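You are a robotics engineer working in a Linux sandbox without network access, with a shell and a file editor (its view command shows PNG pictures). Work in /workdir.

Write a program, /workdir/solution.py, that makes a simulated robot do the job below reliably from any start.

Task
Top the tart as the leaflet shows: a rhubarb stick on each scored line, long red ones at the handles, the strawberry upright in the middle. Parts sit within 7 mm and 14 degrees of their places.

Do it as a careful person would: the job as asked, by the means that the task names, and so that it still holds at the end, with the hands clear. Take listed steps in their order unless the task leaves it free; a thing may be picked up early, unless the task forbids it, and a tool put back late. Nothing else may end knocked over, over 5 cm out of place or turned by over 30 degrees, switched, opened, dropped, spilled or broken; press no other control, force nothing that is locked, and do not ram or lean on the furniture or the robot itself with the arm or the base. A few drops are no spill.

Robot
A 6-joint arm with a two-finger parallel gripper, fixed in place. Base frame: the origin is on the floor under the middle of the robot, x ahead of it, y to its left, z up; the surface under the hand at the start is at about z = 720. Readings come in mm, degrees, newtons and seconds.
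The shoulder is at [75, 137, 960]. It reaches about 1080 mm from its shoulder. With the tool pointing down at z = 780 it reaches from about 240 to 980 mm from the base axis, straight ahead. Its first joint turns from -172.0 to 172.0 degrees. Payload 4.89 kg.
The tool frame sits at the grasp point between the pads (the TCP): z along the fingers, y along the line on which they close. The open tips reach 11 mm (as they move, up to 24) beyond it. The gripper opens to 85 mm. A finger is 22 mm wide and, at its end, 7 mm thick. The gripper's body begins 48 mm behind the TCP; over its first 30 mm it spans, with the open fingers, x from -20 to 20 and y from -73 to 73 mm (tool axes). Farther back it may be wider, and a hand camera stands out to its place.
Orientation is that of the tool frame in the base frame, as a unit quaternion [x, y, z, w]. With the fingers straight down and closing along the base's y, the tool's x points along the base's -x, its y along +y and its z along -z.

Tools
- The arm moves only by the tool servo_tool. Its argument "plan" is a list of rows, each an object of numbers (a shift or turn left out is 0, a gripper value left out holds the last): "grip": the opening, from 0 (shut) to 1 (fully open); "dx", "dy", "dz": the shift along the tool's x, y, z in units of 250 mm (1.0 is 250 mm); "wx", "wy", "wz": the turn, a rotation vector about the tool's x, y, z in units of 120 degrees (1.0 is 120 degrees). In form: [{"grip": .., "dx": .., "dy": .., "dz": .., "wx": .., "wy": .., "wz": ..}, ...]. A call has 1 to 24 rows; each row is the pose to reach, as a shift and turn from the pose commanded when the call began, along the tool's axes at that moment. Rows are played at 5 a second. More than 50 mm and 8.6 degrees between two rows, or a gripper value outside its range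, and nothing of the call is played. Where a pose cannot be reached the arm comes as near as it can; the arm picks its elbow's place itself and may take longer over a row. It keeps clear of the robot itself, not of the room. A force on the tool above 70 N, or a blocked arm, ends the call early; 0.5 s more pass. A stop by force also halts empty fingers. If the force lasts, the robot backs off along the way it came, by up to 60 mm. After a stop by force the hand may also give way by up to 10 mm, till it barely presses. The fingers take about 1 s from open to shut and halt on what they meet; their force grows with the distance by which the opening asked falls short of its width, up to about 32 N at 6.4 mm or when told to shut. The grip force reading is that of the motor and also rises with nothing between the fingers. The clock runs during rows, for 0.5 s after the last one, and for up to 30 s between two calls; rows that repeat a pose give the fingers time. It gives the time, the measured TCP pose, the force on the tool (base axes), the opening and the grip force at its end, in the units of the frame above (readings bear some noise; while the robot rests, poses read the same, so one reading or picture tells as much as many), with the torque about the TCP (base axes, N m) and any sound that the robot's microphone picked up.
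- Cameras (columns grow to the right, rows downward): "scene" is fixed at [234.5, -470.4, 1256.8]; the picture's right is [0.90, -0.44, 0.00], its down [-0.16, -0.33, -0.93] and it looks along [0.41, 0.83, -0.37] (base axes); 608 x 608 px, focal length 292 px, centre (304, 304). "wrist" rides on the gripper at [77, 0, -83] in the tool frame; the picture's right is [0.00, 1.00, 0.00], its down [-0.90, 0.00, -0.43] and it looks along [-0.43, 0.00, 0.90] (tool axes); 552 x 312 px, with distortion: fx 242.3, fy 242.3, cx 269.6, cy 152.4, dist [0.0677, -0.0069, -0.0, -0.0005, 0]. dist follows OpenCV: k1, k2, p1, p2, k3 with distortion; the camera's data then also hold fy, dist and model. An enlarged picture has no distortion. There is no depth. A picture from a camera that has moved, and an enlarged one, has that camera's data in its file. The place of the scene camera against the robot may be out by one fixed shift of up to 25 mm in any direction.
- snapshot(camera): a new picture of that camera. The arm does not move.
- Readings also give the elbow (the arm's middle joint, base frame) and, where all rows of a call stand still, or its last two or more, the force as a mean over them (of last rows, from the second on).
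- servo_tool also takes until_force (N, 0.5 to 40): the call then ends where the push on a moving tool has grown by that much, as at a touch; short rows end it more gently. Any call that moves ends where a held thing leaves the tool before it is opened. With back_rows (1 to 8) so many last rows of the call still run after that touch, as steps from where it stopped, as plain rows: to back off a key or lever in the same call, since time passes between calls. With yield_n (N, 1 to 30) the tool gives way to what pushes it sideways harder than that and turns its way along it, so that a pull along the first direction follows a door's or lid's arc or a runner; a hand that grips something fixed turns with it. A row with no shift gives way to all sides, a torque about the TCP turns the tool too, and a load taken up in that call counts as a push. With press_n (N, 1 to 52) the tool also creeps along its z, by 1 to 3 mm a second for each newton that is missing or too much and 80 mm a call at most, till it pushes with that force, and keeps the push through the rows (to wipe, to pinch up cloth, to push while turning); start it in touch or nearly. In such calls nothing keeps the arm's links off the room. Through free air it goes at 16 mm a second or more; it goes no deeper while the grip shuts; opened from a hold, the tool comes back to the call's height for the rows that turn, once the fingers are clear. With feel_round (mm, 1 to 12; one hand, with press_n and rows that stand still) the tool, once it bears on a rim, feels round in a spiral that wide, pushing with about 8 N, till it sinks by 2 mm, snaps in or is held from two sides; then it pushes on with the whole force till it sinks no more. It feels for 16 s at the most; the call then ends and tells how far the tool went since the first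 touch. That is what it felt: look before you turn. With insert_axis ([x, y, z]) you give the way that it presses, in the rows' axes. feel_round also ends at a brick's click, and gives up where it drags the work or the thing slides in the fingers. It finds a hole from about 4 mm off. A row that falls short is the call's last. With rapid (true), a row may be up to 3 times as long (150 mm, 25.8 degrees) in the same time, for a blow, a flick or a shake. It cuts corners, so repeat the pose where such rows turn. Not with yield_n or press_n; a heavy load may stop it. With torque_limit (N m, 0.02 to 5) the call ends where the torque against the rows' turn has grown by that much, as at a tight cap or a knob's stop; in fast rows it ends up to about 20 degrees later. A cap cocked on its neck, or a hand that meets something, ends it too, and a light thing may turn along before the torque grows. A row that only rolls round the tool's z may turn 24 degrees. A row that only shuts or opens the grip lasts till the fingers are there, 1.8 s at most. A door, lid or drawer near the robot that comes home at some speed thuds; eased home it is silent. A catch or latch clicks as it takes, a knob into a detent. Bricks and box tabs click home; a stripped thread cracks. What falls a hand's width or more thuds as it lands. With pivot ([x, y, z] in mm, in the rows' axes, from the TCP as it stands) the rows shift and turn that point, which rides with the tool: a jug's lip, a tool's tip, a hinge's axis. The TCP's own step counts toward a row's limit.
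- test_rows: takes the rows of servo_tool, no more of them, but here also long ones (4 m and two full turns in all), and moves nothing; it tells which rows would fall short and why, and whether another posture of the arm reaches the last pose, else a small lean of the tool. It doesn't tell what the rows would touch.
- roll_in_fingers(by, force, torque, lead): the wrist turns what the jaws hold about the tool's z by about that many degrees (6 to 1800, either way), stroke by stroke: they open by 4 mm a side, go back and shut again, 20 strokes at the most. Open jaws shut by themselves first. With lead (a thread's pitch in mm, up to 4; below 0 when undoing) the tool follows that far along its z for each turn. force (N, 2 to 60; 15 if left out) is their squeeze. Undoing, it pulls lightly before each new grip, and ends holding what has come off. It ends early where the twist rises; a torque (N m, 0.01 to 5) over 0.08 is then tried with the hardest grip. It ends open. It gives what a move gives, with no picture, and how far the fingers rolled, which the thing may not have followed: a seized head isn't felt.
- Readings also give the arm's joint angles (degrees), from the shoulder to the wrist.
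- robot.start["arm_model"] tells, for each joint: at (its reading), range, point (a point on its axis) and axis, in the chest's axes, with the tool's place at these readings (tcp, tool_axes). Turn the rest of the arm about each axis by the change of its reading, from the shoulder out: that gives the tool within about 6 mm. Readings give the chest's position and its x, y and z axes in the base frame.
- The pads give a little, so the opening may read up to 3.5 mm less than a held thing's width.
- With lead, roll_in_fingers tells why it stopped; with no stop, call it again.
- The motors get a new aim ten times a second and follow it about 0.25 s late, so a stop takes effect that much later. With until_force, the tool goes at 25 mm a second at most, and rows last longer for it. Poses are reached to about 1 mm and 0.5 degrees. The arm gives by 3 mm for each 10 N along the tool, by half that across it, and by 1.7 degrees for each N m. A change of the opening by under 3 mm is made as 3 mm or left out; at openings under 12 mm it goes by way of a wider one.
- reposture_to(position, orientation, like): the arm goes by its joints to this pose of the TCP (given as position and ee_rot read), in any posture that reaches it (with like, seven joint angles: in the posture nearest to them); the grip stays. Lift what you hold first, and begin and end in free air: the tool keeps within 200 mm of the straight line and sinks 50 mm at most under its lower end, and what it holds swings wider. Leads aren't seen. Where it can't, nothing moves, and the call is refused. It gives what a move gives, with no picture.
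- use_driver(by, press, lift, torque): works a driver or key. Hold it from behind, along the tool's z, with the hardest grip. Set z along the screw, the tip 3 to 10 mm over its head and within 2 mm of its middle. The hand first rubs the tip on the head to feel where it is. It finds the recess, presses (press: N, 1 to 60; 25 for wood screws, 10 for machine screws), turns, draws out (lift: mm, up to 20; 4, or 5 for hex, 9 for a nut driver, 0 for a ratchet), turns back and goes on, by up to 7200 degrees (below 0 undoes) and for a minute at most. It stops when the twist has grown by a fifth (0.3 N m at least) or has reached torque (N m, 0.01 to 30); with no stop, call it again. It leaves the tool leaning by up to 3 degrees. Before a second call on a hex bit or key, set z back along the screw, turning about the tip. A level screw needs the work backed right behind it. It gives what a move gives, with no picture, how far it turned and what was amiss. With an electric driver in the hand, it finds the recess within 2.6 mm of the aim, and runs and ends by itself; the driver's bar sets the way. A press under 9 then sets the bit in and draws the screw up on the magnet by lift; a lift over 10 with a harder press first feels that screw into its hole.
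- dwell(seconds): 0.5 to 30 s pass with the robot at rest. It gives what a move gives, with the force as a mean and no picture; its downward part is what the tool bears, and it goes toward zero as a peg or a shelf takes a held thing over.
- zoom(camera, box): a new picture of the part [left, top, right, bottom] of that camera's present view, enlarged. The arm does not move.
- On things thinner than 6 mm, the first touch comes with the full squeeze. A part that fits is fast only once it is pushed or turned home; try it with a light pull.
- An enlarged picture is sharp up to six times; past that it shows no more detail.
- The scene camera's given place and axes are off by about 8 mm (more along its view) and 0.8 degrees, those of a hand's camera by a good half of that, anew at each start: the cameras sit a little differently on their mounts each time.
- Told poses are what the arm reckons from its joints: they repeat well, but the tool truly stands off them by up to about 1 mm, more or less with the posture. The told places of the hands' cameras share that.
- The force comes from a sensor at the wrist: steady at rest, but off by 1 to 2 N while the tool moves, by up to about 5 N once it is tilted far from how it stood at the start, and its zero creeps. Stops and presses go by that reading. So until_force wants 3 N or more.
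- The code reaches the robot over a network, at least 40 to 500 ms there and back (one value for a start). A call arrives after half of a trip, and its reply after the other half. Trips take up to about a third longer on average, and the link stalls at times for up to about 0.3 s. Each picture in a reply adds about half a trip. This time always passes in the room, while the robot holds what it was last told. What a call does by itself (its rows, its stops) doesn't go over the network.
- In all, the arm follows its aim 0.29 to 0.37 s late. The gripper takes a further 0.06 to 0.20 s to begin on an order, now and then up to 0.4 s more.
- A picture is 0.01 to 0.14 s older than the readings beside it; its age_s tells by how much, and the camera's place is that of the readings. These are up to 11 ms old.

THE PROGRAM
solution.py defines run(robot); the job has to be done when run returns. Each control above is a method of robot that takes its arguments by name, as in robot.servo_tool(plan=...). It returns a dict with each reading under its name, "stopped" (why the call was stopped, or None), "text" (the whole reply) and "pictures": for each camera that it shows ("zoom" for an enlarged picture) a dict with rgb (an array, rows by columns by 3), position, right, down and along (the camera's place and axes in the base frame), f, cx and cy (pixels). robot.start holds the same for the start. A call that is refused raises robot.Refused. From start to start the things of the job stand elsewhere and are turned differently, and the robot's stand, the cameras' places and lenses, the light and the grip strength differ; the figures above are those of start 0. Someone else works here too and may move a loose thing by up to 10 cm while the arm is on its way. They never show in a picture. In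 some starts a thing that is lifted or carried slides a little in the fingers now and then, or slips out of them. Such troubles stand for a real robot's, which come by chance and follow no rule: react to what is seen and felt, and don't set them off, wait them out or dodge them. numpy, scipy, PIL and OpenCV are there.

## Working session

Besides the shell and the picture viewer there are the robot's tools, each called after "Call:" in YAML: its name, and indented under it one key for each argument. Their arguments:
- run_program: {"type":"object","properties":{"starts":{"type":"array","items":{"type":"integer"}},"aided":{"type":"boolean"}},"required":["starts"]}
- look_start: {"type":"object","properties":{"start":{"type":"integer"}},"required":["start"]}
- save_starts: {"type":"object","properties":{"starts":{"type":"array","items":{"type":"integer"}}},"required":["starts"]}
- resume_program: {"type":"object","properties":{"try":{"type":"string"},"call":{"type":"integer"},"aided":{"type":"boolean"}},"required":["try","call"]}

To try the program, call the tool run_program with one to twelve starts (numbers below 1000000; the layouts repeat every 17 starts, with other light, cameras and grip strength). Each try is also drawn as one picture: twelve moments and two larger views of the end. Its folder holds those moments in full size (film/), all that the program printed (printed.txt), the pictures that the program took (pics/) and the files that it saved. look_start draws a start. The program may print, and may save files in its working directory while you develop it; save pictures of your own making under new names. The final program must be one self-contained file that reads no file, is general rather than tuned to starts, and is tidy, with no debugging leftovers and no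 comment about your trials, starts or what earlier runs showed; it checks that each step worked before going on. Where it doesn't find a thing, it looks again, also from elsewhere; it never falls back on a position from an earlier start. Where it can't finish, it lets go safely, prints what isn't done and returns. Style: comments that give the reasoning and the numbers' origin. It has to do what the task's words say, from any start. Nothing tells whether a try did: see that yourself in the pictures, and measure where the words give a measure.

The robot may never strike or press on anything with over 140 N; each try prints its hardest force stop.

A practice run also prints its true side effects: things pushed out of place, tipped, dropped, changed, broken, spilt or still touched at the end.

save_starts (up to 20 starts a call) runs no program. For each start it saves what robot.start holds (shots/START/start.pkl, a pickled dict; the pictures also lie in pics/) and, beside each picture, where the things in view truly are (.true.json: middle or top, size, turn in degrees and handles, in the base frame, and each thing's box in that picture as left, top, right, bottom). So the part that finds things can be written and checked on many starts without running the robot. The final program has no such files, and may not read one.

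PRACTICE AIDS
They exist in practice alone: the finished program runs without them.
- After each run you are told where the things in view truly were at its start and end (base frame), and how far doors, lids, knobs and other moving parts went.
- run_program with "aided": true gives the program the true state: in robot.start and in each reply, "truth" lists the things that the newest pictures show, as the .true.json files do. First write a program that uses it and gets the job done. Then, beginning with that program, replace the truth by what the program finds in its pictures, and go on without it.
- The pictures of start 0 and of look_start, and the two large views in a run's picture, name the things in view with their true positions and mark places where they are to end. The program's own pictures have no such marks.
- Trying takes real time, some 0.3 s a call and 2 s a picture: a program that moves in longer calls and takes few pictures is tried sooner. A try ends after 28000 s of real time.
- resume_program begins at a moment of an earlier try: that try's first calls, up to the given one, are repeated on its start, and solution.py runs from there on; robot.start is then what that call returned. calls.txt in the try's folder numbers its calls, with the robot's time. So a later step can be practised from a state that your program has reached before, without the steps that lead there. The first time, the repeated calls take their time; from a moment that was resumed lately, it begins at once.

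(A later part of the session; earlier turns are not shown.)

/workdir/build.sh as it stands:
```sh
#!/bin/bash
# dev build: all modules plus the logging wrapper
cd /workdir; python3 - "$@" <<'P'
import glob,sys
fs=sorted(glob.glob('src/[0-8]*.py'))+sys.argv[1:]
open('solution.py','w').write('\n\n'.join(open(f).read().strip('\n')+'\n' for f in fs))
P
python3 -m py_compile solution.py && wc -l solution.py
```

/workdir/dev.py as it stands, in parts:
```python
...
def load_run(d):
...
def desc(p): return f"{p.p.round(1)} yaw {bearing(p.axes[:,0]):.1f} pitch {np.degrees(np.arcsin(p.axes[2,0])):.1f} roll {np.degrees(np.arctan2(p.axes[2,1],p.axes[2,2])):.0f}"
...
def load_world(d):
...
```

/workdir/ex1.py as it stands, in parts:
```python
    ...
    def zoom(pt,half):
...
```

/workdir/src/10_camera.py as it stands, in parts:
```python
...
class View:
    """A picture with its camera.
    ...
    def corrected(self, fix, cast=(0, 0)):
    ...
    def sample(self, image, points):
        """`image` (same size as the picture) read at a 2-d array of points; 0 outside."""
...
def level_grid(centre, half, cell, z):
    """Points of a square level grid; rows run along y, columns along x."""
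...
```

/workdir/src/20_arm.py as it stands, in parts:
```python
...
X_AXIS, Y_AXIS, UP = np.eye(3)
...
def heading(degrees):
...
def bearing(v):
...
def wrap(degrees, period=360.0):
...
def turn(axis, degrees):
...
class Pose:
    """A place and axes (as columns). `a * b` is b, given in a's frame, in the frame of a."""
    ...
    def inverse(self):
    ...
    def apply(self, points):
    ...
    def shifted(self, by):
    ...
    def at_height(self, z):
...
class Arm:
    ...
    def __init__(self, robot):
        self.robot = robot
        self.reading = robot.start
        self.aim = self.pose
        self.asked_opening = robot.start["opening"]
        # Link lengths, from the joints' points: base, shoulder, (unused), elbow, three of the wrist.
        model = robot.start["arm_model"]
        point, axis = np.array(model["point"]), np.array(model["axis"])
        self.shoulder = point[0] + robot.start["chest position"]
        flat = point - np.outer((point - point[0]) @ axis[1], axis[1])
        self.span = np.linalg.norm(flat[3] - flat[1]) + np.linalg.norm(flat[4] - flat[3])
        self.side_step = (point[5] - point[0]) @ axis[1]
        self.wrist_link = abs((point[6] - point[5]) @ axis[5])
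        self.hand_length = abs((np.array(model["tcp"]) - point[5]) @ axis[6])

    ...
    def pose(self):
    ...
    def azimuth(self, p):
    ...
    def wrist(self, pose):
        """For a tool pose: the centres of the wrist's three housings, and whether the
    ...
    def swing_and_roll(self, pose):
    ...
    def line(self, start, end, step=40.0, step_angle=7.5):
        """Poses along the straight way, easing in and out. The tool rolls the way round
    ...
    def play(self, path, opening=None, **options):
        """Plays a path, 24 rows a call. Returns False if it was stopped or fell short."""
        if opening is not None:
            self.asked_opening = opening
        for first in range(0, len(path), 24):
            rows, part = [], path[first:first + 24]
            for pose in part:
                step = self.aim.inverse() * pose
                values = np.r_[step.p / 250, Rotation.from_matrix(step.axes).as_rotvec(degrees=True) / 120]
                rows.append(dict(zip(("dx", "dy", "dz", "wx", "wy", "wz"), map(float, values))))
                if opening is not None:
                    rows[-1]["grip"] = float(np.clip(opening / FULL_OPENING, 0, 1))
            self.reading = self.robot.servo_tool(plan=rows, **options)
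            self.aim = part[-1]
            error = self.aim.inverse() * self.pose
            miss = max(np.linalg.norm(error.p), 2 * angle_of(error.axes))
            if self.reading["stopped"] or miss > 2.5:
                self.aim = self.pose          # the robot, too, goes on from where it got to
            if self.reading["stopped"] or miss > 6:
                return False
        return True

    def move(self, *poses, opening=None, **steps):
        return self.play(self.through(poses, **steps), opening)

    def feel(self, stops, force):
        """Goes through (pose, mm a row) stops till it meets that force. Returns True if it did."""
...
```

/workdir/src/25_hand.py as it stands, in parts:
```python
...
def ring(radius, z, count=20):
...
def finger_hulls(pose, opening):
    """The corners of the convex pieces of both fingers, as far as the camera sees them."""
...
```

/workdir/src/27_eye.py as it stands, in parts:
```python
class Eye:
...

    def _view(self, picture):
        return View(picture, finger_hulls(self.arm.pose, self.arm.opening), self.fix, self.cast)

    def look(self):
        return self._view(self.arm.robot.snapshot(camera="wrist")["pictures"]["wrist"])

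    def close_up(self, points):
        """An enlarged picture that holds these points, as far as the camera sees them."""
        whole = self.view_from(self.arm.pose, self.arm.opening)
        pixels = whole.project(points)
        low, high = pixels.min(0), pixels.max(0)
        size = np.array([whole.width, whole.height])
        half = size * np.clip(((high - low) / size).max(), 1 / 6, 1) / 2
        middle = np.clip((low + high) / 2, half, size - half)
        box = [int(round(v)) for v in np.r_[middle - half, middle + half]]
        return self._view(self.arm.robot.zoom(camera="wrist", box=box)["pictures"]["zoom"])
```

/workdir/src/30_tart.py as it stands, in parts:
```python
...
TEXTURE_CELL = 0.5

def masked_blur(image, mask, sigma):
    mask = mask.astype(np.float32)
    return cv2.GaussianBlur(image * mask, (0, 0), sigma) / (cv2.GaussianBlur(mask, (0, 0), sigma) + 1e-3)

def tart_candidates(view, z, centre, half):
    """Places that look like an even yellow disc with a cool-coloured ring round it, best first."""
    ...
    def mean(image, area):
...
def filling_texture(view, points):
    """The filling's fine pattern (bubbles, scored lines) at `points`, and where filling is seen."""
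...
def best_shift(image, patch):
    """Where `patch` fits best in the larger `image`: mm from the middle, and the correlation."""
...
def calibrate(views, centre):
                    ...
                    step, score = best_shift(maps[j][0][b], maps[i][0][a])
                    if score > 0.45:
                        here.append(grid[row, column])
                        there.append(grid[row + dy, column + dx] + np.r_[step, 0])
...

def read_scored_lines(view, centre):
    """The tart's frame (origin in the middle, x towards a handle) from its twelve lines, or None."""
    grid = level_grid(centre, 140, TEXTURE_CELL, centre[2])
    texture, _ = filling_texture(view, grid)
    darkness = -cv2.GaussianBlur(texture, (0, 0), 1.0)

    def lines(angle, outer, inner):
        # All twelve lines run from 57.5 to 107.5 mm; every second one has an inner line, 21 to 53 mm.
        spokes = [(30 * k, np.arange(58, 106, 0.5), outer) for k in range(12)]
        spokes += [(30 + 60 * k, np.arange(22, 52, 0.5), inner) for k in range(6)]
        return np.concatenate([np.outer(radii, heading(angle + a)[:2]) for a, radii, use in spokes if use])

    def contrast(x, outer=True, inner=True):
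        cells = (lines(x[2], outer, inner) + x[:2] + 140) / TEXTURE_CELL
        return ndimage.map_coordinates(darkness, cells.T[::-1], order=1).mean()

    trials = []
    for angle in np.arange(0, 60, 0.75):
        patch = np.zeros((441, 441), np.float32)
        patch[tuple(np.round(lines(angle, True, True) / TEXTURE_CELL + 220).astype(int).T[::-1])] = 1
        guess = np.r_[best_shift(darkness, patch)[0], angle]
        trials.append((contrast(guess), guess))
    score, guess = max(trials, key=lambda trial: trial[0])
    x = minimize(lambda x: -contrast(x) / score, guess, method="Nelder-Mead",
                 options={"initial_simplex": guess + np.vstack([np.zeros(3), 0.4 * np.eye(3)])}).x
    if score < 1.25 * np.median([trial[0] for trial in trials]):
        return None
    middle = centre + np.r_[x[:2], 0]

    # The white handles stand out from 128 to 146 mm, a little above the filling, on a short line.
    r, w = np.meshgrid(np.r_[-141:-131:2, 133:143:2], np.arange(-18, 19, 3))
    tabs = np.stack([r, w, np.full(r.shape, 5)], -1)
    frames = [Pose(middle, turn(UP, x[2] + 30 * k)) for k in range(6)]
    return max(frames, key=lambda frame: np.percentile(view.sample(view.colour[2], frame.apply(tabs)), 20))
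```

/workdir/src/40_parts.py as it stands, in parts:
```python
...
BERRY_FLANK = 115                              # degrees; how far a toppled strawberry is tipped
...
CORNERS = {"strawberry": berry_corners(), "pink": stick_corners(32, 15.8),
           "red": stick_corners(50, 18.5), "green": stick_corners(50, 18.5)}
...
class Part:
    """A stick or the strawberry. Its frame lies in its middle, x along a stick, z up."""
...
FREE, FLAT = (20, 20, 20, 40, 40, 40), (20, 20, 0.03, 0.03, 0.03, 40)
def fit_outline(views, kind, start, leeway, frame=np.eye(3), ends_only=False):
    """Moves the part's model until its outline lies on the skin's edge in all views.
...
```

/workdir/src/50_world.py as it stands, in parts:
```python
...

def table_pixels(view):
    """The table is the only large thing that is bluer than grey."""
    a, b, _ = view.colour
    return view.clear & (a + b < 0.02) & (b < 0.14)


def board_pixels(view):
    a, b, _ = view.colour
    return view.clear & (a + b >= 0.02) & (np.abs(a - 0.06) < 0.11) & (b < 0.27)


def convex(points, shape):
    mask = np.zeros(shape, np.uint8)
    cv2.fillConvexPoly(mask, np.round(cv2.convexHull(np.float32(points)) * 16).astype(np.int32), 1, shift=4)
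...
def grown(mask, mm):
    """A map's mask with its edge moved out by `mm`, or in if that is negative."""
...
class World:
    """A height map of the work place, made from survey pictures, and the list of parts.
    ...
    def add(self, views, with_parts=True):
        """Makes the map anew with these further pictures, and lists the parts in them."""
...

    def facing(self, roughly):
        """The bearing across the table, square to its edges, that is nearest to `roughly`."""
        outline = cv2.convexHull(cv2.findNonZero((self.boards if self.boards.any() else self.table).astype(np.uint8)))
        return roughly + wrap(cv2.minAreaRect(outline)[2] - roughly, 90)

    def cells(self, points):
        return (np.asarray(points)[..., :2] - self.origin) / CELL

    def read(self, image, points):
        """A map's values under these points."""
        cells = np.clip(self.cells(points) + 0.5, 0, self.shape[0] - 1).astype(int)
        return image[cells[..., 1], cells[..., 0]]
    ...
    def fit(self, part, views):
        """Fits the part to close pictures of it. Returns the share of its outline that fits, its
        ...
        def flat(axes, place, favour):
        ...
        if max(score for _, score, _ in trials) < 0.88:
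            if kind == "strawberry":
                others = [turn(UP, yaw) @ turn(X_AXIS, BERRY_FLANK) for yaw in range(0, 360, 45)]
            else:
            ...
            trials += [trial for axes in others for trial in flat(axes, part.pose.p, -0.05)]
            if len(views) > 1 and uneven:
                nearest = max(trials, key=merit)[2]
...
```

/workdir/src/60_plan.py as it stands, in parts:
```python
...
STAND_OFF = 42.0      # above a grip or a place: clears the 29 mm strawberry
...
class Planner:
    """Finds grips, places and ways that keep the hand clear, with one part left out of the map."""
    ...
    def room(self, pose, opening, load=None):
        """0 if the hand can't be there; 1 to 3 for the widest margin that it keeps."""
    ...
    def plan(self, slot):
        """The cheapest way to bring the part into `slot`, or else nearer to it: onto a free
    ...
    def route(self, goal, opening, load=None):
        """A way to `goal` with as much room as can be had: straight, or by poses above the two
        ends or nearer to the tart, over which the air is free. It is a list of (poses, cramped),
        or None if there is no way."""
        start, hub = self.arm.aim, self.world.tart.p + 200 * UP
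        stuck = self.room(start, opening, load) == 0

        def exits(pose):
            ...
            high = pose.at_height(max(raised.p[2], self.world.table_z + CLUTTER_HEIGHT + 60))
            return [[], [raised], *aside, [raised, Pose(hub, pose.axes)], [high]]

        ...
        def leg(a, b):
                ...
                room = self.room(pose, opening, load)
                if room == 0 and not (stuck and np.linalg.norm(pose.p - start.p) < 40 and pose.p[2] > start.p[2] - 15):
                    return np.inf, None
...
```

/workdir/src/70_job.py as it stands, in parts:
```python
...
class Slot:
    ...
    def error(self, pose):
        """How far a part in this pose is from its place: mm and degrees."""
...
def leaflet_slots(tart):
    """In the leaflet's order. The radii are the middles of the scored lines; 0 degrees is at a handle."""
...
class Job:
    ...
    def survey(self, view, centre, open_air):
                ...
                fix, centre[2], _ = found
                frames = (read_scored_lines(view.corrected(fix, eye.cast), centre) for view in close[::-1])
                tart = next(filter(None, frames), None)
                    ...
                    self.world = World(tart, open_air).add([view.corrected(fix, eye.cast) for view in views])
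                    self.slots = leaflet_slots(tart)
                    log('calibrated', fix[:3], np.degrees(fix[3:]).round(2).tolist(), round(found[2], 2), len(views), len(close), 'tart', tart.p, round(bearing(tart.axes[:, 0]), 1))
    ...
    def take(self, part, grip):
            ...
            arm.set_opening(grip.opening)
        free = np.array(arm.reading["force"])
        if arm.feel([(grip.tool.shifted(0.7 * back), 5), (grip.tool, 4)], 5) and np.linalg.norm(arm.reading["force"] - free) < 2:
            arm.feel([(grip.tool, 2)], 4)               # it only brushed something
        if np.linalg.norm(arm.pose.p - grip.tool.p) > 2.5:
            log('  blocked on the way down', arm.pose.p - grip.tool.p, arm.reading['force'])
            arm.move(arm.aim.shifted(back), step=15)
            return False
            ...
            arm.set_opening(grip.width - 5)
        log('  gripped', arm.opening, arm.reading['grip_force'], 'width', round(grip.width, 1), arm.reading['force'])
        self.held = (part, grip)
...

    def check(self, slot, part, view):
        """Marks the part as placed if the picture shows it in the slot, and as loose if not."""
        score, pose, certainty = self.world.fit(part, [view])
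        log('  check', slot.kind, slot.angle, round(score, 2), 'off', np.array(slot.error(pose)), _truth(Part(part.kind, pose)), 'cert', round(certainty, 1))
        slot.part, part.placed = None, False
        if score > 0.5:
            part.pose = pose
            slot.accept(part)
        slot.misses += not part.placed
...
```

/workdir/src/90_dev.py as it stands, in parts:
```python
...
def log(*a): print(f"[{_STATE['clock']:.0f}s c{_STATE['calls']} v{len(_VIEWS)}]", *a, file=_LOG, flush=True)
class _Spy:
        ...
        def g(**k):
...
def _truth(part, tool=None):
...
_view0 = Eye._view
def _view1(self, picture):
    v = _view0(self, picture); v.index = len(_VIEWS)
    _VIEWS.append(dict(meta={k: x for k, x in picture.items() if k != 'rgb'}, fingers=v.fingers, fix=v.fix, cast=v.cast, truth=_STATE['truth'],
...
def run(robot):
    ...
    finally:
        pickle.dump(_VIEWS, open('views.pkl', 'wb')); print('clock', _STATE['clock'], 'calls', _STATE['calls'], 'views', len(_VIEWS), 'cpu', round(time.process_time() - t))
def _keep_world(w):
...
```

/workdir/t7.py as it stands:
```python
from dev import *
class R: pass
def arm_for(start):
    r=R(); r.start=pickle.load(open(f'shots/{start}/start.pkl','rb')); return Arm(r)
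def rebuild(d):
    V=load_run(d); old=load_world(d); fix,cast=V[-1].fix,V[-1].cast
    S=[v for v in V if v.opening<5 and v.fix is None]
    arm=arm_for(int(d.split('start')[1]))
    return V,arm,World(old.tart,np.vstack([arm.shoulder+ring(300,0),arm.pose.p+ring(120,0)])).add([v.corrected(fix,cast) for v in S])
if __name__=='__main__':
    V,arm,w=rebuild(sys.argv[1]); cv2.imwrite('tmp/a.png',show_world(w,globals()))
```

View /workdir/tmp/a.png

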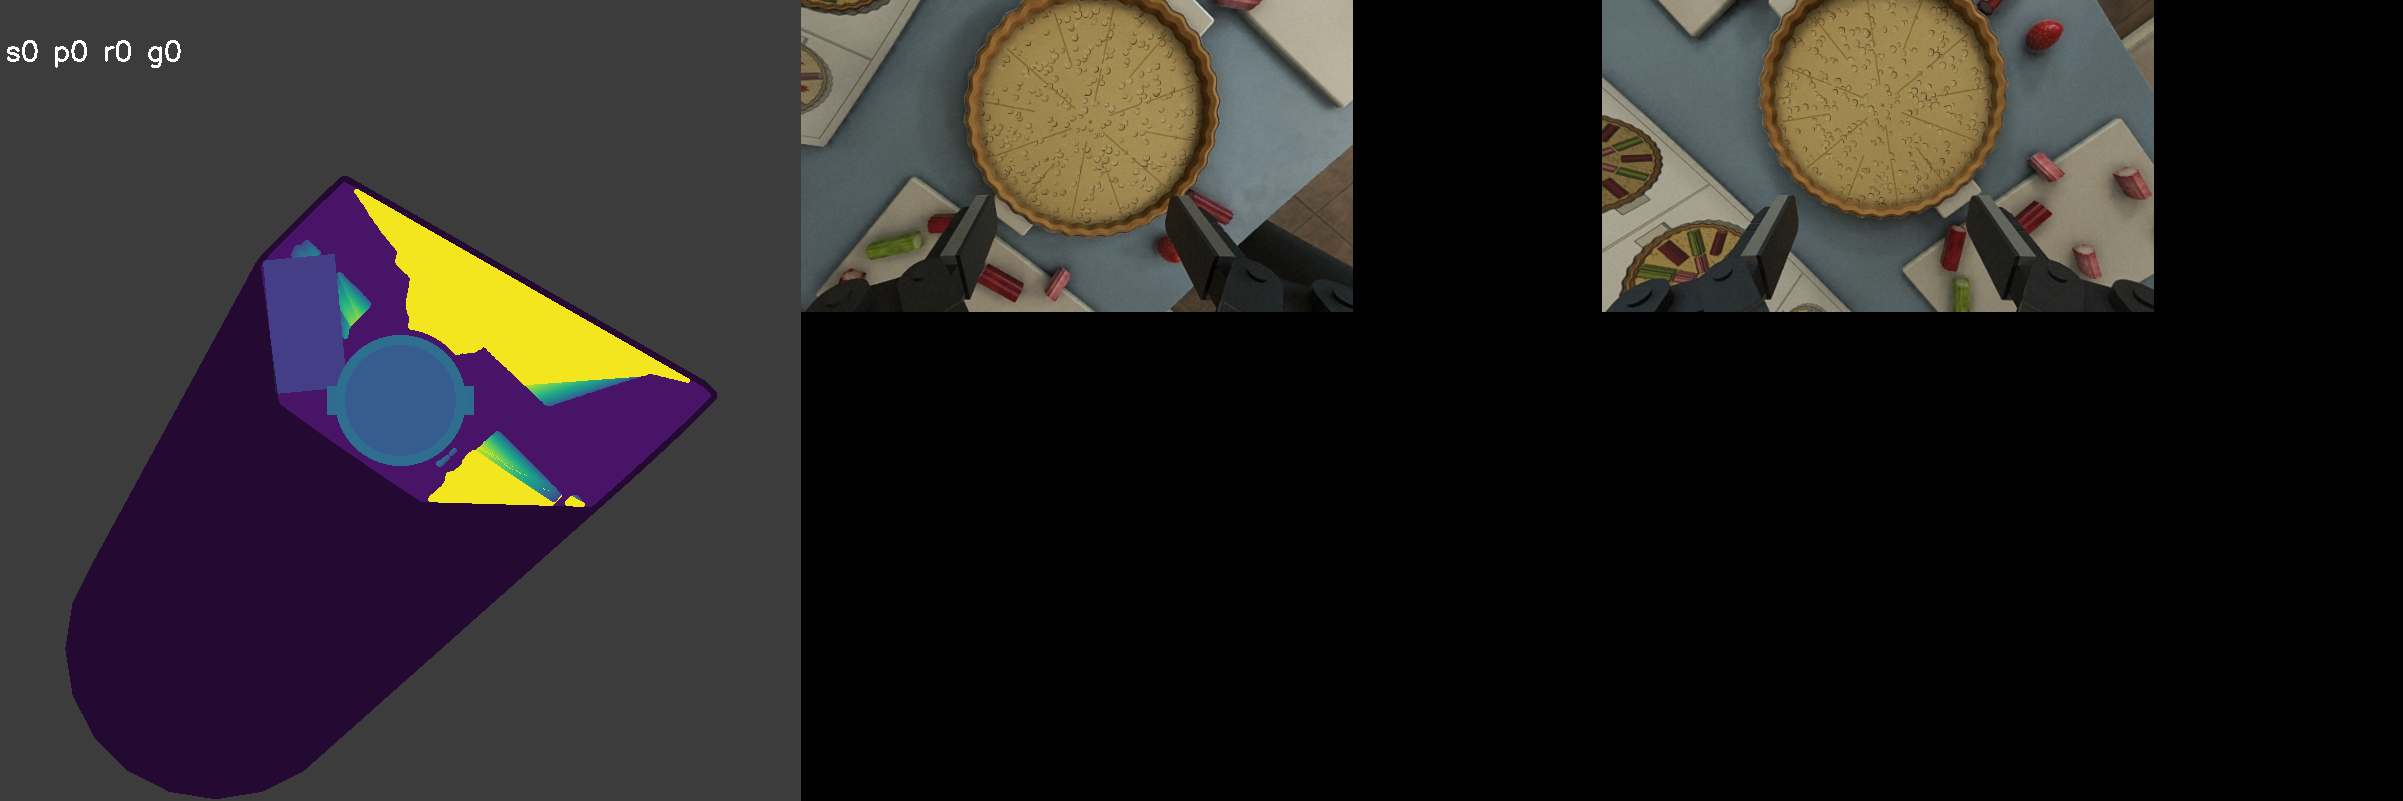

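```bash
cd /workdir && python3 - <<'E'
p='src/30_tart.py'; s=open(p).read()
i=s.index("def read_scored_lines")
new='''def read_scored_lines(view, centre):
    """The tart's frame (origin in the middle, x along a short line) from its twelve lines, or None."""
    grid = level_grid(centre, 140, TEXTURE_CELL, centre[2])
    darkness = -cv2.GaussianBlur(filling_texture(view, grid)[0], (0, 0), 1.0)
    # All twelve lines run from 57.5 to 107.5 mm; every second one has an inner line, 21 to 53 mm.
    spokes = [np.outer(np.arange(58, 106, 0.5), heading(30 * k)) for k in range(12)]
    spokes = np.vstack(spokes + [np.outer(np.arange(22, 52, 0.5), heading(30 + 60 * k)) for k in range(6)])

    def lines(angle):
        return (spokes @ turn(UP, angle).T)[:, :2]

    def contrast(x):
        cells = (lines(x[2]) + x[:2] + 140) / TEXTURE_CELL
        return ndimage.map_coordinates(darkness, cells.T[::-1], order=1).mean()

    trials = []
    for angle in np.arange(0, 60, 0.75):
        patch = np.zeros((441, 441), np.float32)
        patch[tuple(np.round(lines(angle) / TEXTURE_CELL + 220).astype(int).T[::-1])] = 1
        guess = np.r_[best_shift(darkness, patch)[0], angle]
        trials.append((contrast(guess), guess))
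    score, guess = max(trials, key=lambda trial: trial[0])
    if score <= 1.25 * np.median([trial[0] for trial in trials]):
        return None
    x = minimize(lambda x: -contrast(x) / score, guess, method="Nelder-Mead",
                 options={"initial_simplex": guess + np.vstack([np.zeros(3), 0.4 * np.eye(3)])}).x
    return Pose(centre + np.r_[x[:2], 0], turn(UP, x[2]))


def turned_to_handles(frame, views):
    """The frame with x on that short line which ends at the handles, or None if none does.
    They are white and stand out from 128 to 146 mm, a little above the filling."""
    radius, side = np.meshgrid(np.r_[-141:-131:2, 133:143:2], np.arange(-18, 19, 3))
    handles = np.stack([radius, side, np.full(radius.shape, 5)], -1)
    for angle in (0, 60, 120):
        turned = Pose(frame.p, turn(UP, angle) @ frame.axes)
        white, seen = np.sum([[view.sample(mask, turned.apply(handles)).sum() for mask in (white_pixels(view), view.clear)]
                              for view in views], 0)
        if white > 0.6 * seen:
            return turned
    return None
'''
s=s[:i]+new
s=s.replace('''def masked_blur(''','''def table_pixels(view):
    """The table is the only large thing that is bluer than grey."""
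    a, b, _ = view.colour
    return view.clear & (a + b < 0.02) & (b < 0.14)


def white_pixels(view):
    """The warm white of the boards and the dish."""
    a, b, _ = view.colour
    return view.clear & (a + b >= 0.02) & (np.abs(a - 0.06) < 0.11) & (b < 0.27)


def masked_blur(''',1)
open(p,'w').write(s)
p='src/50_world.py'; s=open(p).read()
s=s[:s.index("def table_pixels")]+s[s.index("def convex("):]
s=s.replace("board_pixels","white_pixels")
old=s[s.index("    def facing(self, roughly):"):s.index("    def cells(self")]
new='''    def facing(self, roughly):
        """The bearing across the table that is nearest to `roughly`. The edges of table, boards and
        leaflet all run square to it, so four times their angle is the same for them all."""
        total = 0
        for view in self.views:
            dy, dx = np.gradient(cv2.GaussianBlur(view.sample(table_pixels(view), self.grid), (0, 0), 2.5))
            slopes = (dx + 1j * dy)[grown(view.sample(view.clear, self.grid) > 0.99, -16) & (self.radius < 450)]
            total += np.sum(np.abs(slopes) ** 2 * np.exp(4j * np.angle(slopes)))
        return roughly + wrap(np.degrees(np.angle(total)) / 4 - roughly, 90)

'''
s=s.replace(old,new)
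open(p,'w').write(s)
E
cat > t12.py <<'E'
from t7 import *
from multiprocessing import Pool
def one(d):
    V=load_run(d); old=load_world(d); cast=V[-1].cast; fix=V[-1].fix; arm=arm_for(int(d.split('start')[1]))
    c=tart_candidates(V[0],742,old.tart.p,300)[0]
    w=World(Pose(c,np.eye(3)),np.vstack([arm.shoulder+ring(300,0),arm.pose.p+ring(120,0)])).add([V[0].corrected(None,cast)],with_parts=False)
    A=[v.corrected(fix,cast) for v in V if v.fix is None]; C=[v.corrected(fix,cast) for v in V if v.fix is None and v.opening>50]
    c[2]=old.tart.p[2]
    F=[read_scored_lines(v,c) for v in C]
    radius, side = np.meshgrid(np.r_[-141:-131:2, 133:143:2], np.arange(-18, 19, 3))
    handles = np.stack([radius, side, np.full(radius.shape, 5)], -1); W=[]
    for a in range(0,180,30):
        t=Pose(old.tart.p,turn(UP,a)@old.tart.axes)
        white, seen = np.sum([[view.sample(mask, t.apply(handles)).sum() for mask in (white_pixels(view), view.clear)] for view in A], 0); W.append(white/seen)
    H=turned_to_handles(F[-1],A)
    return d[5:],'facing %.0f'%w.facing(arm.azimuth(c)),[f and (round(bearing(f.axes[:,0]),1),round(np.linalg.norm(f.p-old.tart.p),1)) for f in F],np.round(W,2),H and round(bearing(H.axes[:,0]),1)
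if __name__=='__main__':
  cv2.setNumThreads(1)
  with Pool(2) as P:
    for r in P.imap(one,sorted(glob.glob('runs/02[0456]_start*'))): print(*[str(x).replace('np.float64','') for x in r])
E
python3 t12.py
```

```text
020_start0 facing 44 [((14.9), (0.1)), ((15.0), (0.1)), ((14.9), (0.1)), ((14.9), (0.0)), ((15.0), (0.1)), ((14.9), (0.0))] [1.   0.   0.   0.01 0.   0.  ] 134.9
020_start1 facing 46 [((15.1), (0.1)), ((15.1), (0.1)), ((15.0), (0.2)), ((15.0), (0.2)), ((15.1), (0.1)), ((15.1), (0.0))] [1.   0.01 0.   0.   0.   0.  ] 135.1
020_start11 facing 46 [((15.1), (0.2)), ((15.1), (0.2)), ((15.1), (0.3)), ((15.2), (0.3)), ((15.1), (0.2)), ((15.1), (0.0))] [0.99 0.   0.   0.   0.   0.  ] 135.1
020_start13 facing 44 [((15.1), (0.1)), ((15.1), (0.1)), ((15.1), (0.2)), ((15.1), (0.2)), ((15.1), (0.1)), ((15.1), (0.0))] [1.   0.02 0.   0.   0.   0.  ] 135.1
020_start15 facing -43 [((44.9), (0.4)), ((44.9), (0.3)), ((44.8), (0.2)), ((44.8), (0.2)), ((44.9), (0.4)), ((44.9), (0.0))] [1. 0. 0. 0. 0. 0.] 44.9
020_start2 facing 46 [((14.7), (0.1)), ((14.7), (0.1)), ((14.6), (0.2)), ((14.6), (0.2)), ((14.7), (0.2)), ((14.7), (0.0))] [1. 0. 0. 0. 0. 0.] 134.7
024_start17 facing 45 [((15.1), (0.1)), ((15.1), (0.3)), ((15.1), (0.2)), ((15.1), (0.2)), ((15.1), (0.2)), ((15.1), (0.0))] [0.99 0.   0.   0.01 0.01 0.01] 135.1
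024_start18 facing 46 [((15.0), (0.1)), ((14.9), (0.3)), ((15.0), (0.1)), ((15.0), (0.3)), ((15.0), (0.2)), ((15.0), (0.0))] [1.   0.   0.   0.01 0.   0.  ] 135.0
024_start19 facing 46 [((15.0), (0.1)), ((15.0), (0.2)), ((15.0), (0.3)), ((15.0), (0.1)), ((15.0), (0.1)), ((15.0), (0.0))] [0.98 0.   0.   0.   0.   0.  ] 135.0
024_start32 facing -44 [((44.8), (0.1)), ((44.7), (0.3)), ((44.7), (0.2)), ((44.9), (0.3)), ((44.8), (0.1)), ((44.8), (0.0))] [0.98 0.   0.   0.   0.   0.  ] 44.8
025_start20 facing 45 [((15.1), (0.3)), ((15.1), (0.0)), ((15.1), (0.0)), ((15.0), (0.2)), ((15.0), (0.3)), ((15.1), (0.0))] [1.   0.   0.   0.06 0.   0.  ] 135.1
025_start21 facing 40 [((15.0), (0.3)), ((15.0), (0.2)), ((15.0), (0.1)), ((15.0), (0.2)), ((15.0), (0.2)), ((15.0), (0.0))] [1. 0. 0. 0. 0. 0.] 135.0
025_start22 facing 1 [((30.1), (0.2)), ((30.2), (0.1)), ((30.2), (0.3)), ((30.1), (0.2)), ((30.1), (0.1)), ((30.1), (0.1))] [1.   0.   0.   0.01 0.   0.  ] 90.1
025_start23 facing 44 [((15.0), (0.2)), ((15.0), (0.3)), ((15.0), (0.1)), ((14.9), (0.2)), ((15.0), (0.3)), ((15.0), (0.0))] [1.   0.02 0.   0.   0.   0.  ] 135.0
025_start24 facing 45 [((14.7), (0.3)), ((14.7), (0.2)), ((14.6), (0.1)), ((14.6), (0.2)), ((14.7), (0.3)), ((14.7), (0.0))] [1. 0. 0. 0. 0. 0.] 134.7
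025_start25 facing 45 [((15.0), (0.2)), ((15.0), (0.2)), ((15.0), (0.2)), ((15.0), (0.1)), ((15.0), (0.2)), ((15.0), (0.0))] [1. 0. 0. 0. 0. 0.] 135.0
026_start24 facing 45 [((14.8), (0.1)), ((14.8), (0.1)), ((14.8), (0.2)), ((14.8), (0.2)), ((14.8), (0.1)), ((14.8), (0.0))] [1. 0. 0. 0. 0. 0.] 134.8
026_start26 facing 44 [((15.0), (0.2)), ((14.9), (0.3)), ((14.9), (0.2)), ((14.9), (0.2)), ((14.9), (0.1)), ((14.9), (0.0))] [1.   0.01 0.   0.   0.   0.  ] 134.9
026_start27 facing 43 [((15.0), (0.3)), ((15.0), (0.1)), ((15.0), (0.1)), ((15.0), (0.1)), ((15.0), (0.3)), ((15.0), (0.0))] [1.   0.02 0.   0.   0.   0.  ] 135.0
026_start29 facing 45 [((15.5), (0.2)), ((15.6), (0.2)), ((15.5), (0.1)), ((15.5), (0.2)), ((15.4), (0.2)), ((15.5), (0.0))] [1.   0.   0.   0.   0.   0.01] 135.5
026_start31 facing 43 [((14.9), (0.3)), ((14.8), (0.2)), ((14.9), (0.1)), ((14.9), (0.0)), ((14.9), (0.4)), ((14.9), (0.0))] [0.   0.02 0.   0.   0.99 0.  ] 134.9
026_start33 facing 47 [((15.0), (0.2)), ((14.9), (0.0)), ((14.9), (0.3)), ((14.9), (0.2)), ((14.9), (0.2)), ((14.9), (0.0))] [1. 0. 0. 0. 0. 0.] 134.9
```

```bash
cd /workdir && python3 - <<'E'
p='src/70_job.py'; s=open(p).read()
old=s[s.index("                frames = (read_scored_lines("):s.index("                    self.slots = leaflet_slots(tart)")]
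new='''                views, close = ([view.corrected(fix, eye.cast) for view in group] for group in (views, close))
                frames = filter(None, (read_scored_lines(view, centre) for view in close[::-1]))
                tart = next(filter(None, (turned_to_handles(frame, views + close) for frame in frames)), None)
                if tart:
                    eye.fix = fix
                    self.world = World(tart, open_air).add(views)
'''
s=s.replace(old,new)
old=s[s.index("    def check(self, slot, part, view):"):s.index("        slot.part, part.placed = None, False")]
new='''    def check(self, slot, part, view):
        """Marks the part as placed if the picture shows it in the slot, and as loose if not."""
        if part.placed:                 # it can't have rolled over without leaving its place
            score, pose = fit_outline([view], part.kind, part.pose, FLAT)
        else:
            score, pose, _ = self.world.fit(part, [view])
        log('  check', slot.kind, slot.angle, round(score, 2), 'off', np.array(slot.error(pose)), _truth(Part(part.kind, pose)))
'''
s=s.replace(old,new)
s=s.replace('''        if score > 0.5:
            part.pose = pose''','''        if score > 0.45:
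            part.pose = pose''')
old=s[s.index("        free = np.array(arm.reading[\"force\"])"):s.index("            log('  blocked on the way down'")]
new='''        free = np.array(arm.reading["force"])
        touched = arm.feel([(grip.tool.shifted(0.7 * back), 5), (grip.tool, 4)], 5)
        if touched and np.linalg.norm(arm.reading["force"] - free) < 2:     # it only brushed something
            touched = arm.feel([(grip.tool, 2)], 4)
        if np.linalg.norm(arm.pose.p - grip.tool.p) > (2.5 if touched else 4):
'''
s=s.replace(old,new)
s=s.replace("""'width', round(grip.width, 1), arm.reading['force'])""","""'width', round(grip.width, 1), arm.reading['force'], 'off', arm.pose.p - grip.tool.p)""")
open(p,'w').write(s)

p='src/50_world.py'; s=open(p).read()
old=s[s.index("            if kind == \"strawberry\":\n                others"):s.index("            if len(views) > 1 and uneven:")]
new='''            # Toppled, or on end. A stick on end looks like a piece of one that lies, so that fits too easily.
            tipped, favour = (turn(X_AXIS, BERRY_FLANK), -0.05) if kind == "strawberry" else (turn(Y_AXIS, 90), -0.2)
            for yaw in range(0, 360, 45 if kind == "strawberry" else 90):
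                trials += flat(turn(UP, yaw) @ tipped, part.pose.p, favour)
'''
s=s.replace(old,new)
open(p,'w').write(s)

p='src/27_eye.py'; s=open(p).read()
s=s.replace('''    def _view(self, picture):
        return View(picture, finger_hulls(self.arm.pose, self.arm.opening), self.fix, self.cast)
''','''    def _view(self, reply, name):
        self.arm.rest_at(reply)
        return View(reply["pictures"][name], finger_hulls(self.arm.pose, self.arm.opening), self.fix, self.cast)
''')
s=s.replace('''self._view(self.arm.robot.snapshot(camera="wrist")["pictures"]["wrist"])''','''self._view(self.arm.robot.snapshot(camera="wrist"), "wrist")''')
s=s.replace('''self._view(self.arm.robot.zoom(camera="wrist", box=box)["pictures"]["zoom"])''','''self._view(self.arm.robot.zoom(camera="wrist", box=box), "zoom")''')
open(p,'w').write(s)
p='src/20_arm.py'; s=open(p).read()
s=s.replace('''    def move(self, *poses''','''    def rest_at(self, reading):
        """Takes a reading of the arm at rest in free air. Rows are steps, so counting the next ones
        from where the tool really is takes out the millimetre or two by which it misses its aim."""
        self.reading = reading
        self.aim = Pose(self.pose.p, self.aim.axes)

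    def move(self, *poses''')
s=s.replace('''        self.asked_opening = robot.start["opening"]
''','').replace('''        if opening is not None:
            self.asked_opening = opening
''','')
open(p,'w').write(s)
p='src/90_dev.py'; s=open(p).read()
s=s.replace('''def _view1(self, picture):
    v = _view0(self, picture);''','''def _view1(self, reply, name):
    picture = reply['pictures'][name]; _STATE['drift'] = _STATE.get('drift', []) + [np.linalg.norm(reply['position'] - self.arm.aim.p)]
    v = _view0(self, reply, name);''')
s=s.replace("'cpu', round(time.process_time() - t))","'cpu', round(time.process_time() - t)); log('drift', np.percentile(_STATE['drift'], [50, 90, 100]))")
open(p,'w').write(s)
E
grep -n asked_opening src/*.py
cat > t9.py <<'E'
from t7 import *
V,arm,w=rebuild('runs/026_start24')
p=min(w.parts,key=lambda p:np.linalg.norm(p.pose.p-[955,325,728])); print(p.kind,desc(p.pose))
p.pose=Pose([954.9,325.8,727.5],turn(UP,120))
slots=leaflet_slots(w.tart)
arm.aim=V[39].tool
P=Planner(arm,w,p); pl=P.plan(slots[6].pose); g=pl.grip
print(pl.final,round(pl.cost,1),g.width,g.tool.axes[:,2],arm.swing_and_roll(g.tool))
arm.aim=g.tool.shifted(.35*(g.above.p-g.tool.p))
goal=(pl.goal*g.in_hand.inverse()).shifted(STAND_OFF*UP); load=g.in_hand.apply(CORNERS['pink'])
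print(arm.swing_and_roll(goal),P.room(goal,15.3,load),P.room(arm.aim,15.3,load))
t=time.time(); r=P.route(goal,15.3,load); print(r and [(len(a),b) for a,b in r],time.time()-t)
for name,to in (('up35',arm.aim.shifted(35*UP)),('high',arm.aim.at_height(1040)),('hub',Pose(w.tart.p+200*UP,arm.aim.axes)),('home',arm.aim.shifted(-150*heading(arm.azimuth(arm.aim.p))+100*UP))):
    print(name,[(P.room(q,15.3,load),int(arm.wrist(q)[1])) for q in arm.line(arm.aim,to,step=25)])
E
python3 t9.py
```

```text
pink [955.5 325.5 727.6] yaw 120.0 pitch 0.0 roll 0
True 3.8 16.82365851597706 [ 0.18  0.1  -0.98] (array([ 0.1 , -0.18,  0.  ]), np.float64(120.0))
(array([ 0.05, -0.2 ,  0.  ]), np.float64(104.82068645949667)) 3 0
None 0.11216235160827637
up35 [(0, 1), (0, 1), (0, 1)]
high [(0, 1), (0, 1), (2, 1), (2, 1), (3, 1), (3, 1), (0, 0), (0, 0), (0, 0), (0, 0), (0, 0), (0, 0), (0, 0)]
hub [(0, 1), (0, 1), (1, 1), (0, 1), (0, 1), (0, 1), (0, 1), (1, 1), (2, 1), (3, 1), (3, 1), (3, 1), (3, 1), (3, 1), (3, 1), (3, 1), (3, 1), (3, 1), (3, 1)]
home [(0, 1), (0, 1), (0, 1), (1, 1), (2, 1), (2, 1), (2, 1), (2, 1), (2, 1)]
```

```bash
cd /workdir && python3 - <<'E'
p='src/60_plan.py'; s=open(p).read()
s=s.replace('''straight, or by poses above the two
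        ends or nearer to the tart, over which the air is free. It is a list of (poses, cramped),
        or None if there is no way."""''','''straight, or by poses above the two
        ends, nearer to the robot, or nearer to the tart, over which the air is free. It is a list
        of (poses, cramped), or None if there is no way."""''')
s=s.replace('''        stuck = self.room(start, opening, load) == 0
''','''        hemmed_in = self.room(start, opening, load) < 2       # the map errs on the tight side, so it may feel its way out
''')
s=s.replace('''            return [[], [raised], *aside, [raised, Pose(hub, pose.axes)], [high]]''','''            nearer = raised.shifted(80 * UP - 130 * heading(self.arm.azimuth(pose.p)))
            return [[], [raised], *aside, [raised, Pose(hub, pose.axes)], [raised, nearer], [high]]''')
s=s.replace("not (stuck and np.linalg.norm(pose.p - start.p) < 40 and","not (hemmed_in and np.linalg.norm(pose.p - start.p) < 55 and")
open(p,'w').write(s)
E
python3 t9.py | head -4; ./build.sh src/90_dev.py
```

```text
pink [955.5 325.5 727.6] yaw 120.0 pitch 0.0 roll 0
True 3.8 16.82365851597706 [ 0.18  0.1  -0.98] (array([ 0.1 , -0.18,  0.  ]), np.float64(120.0))
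(array([ 0.05, -0.2 ,  0.  ]), np.float64(104.82068645949667)) 3 0
[(9, True), (32, True), (10, False)] 0.2528269290924072
1832 solution.py
```

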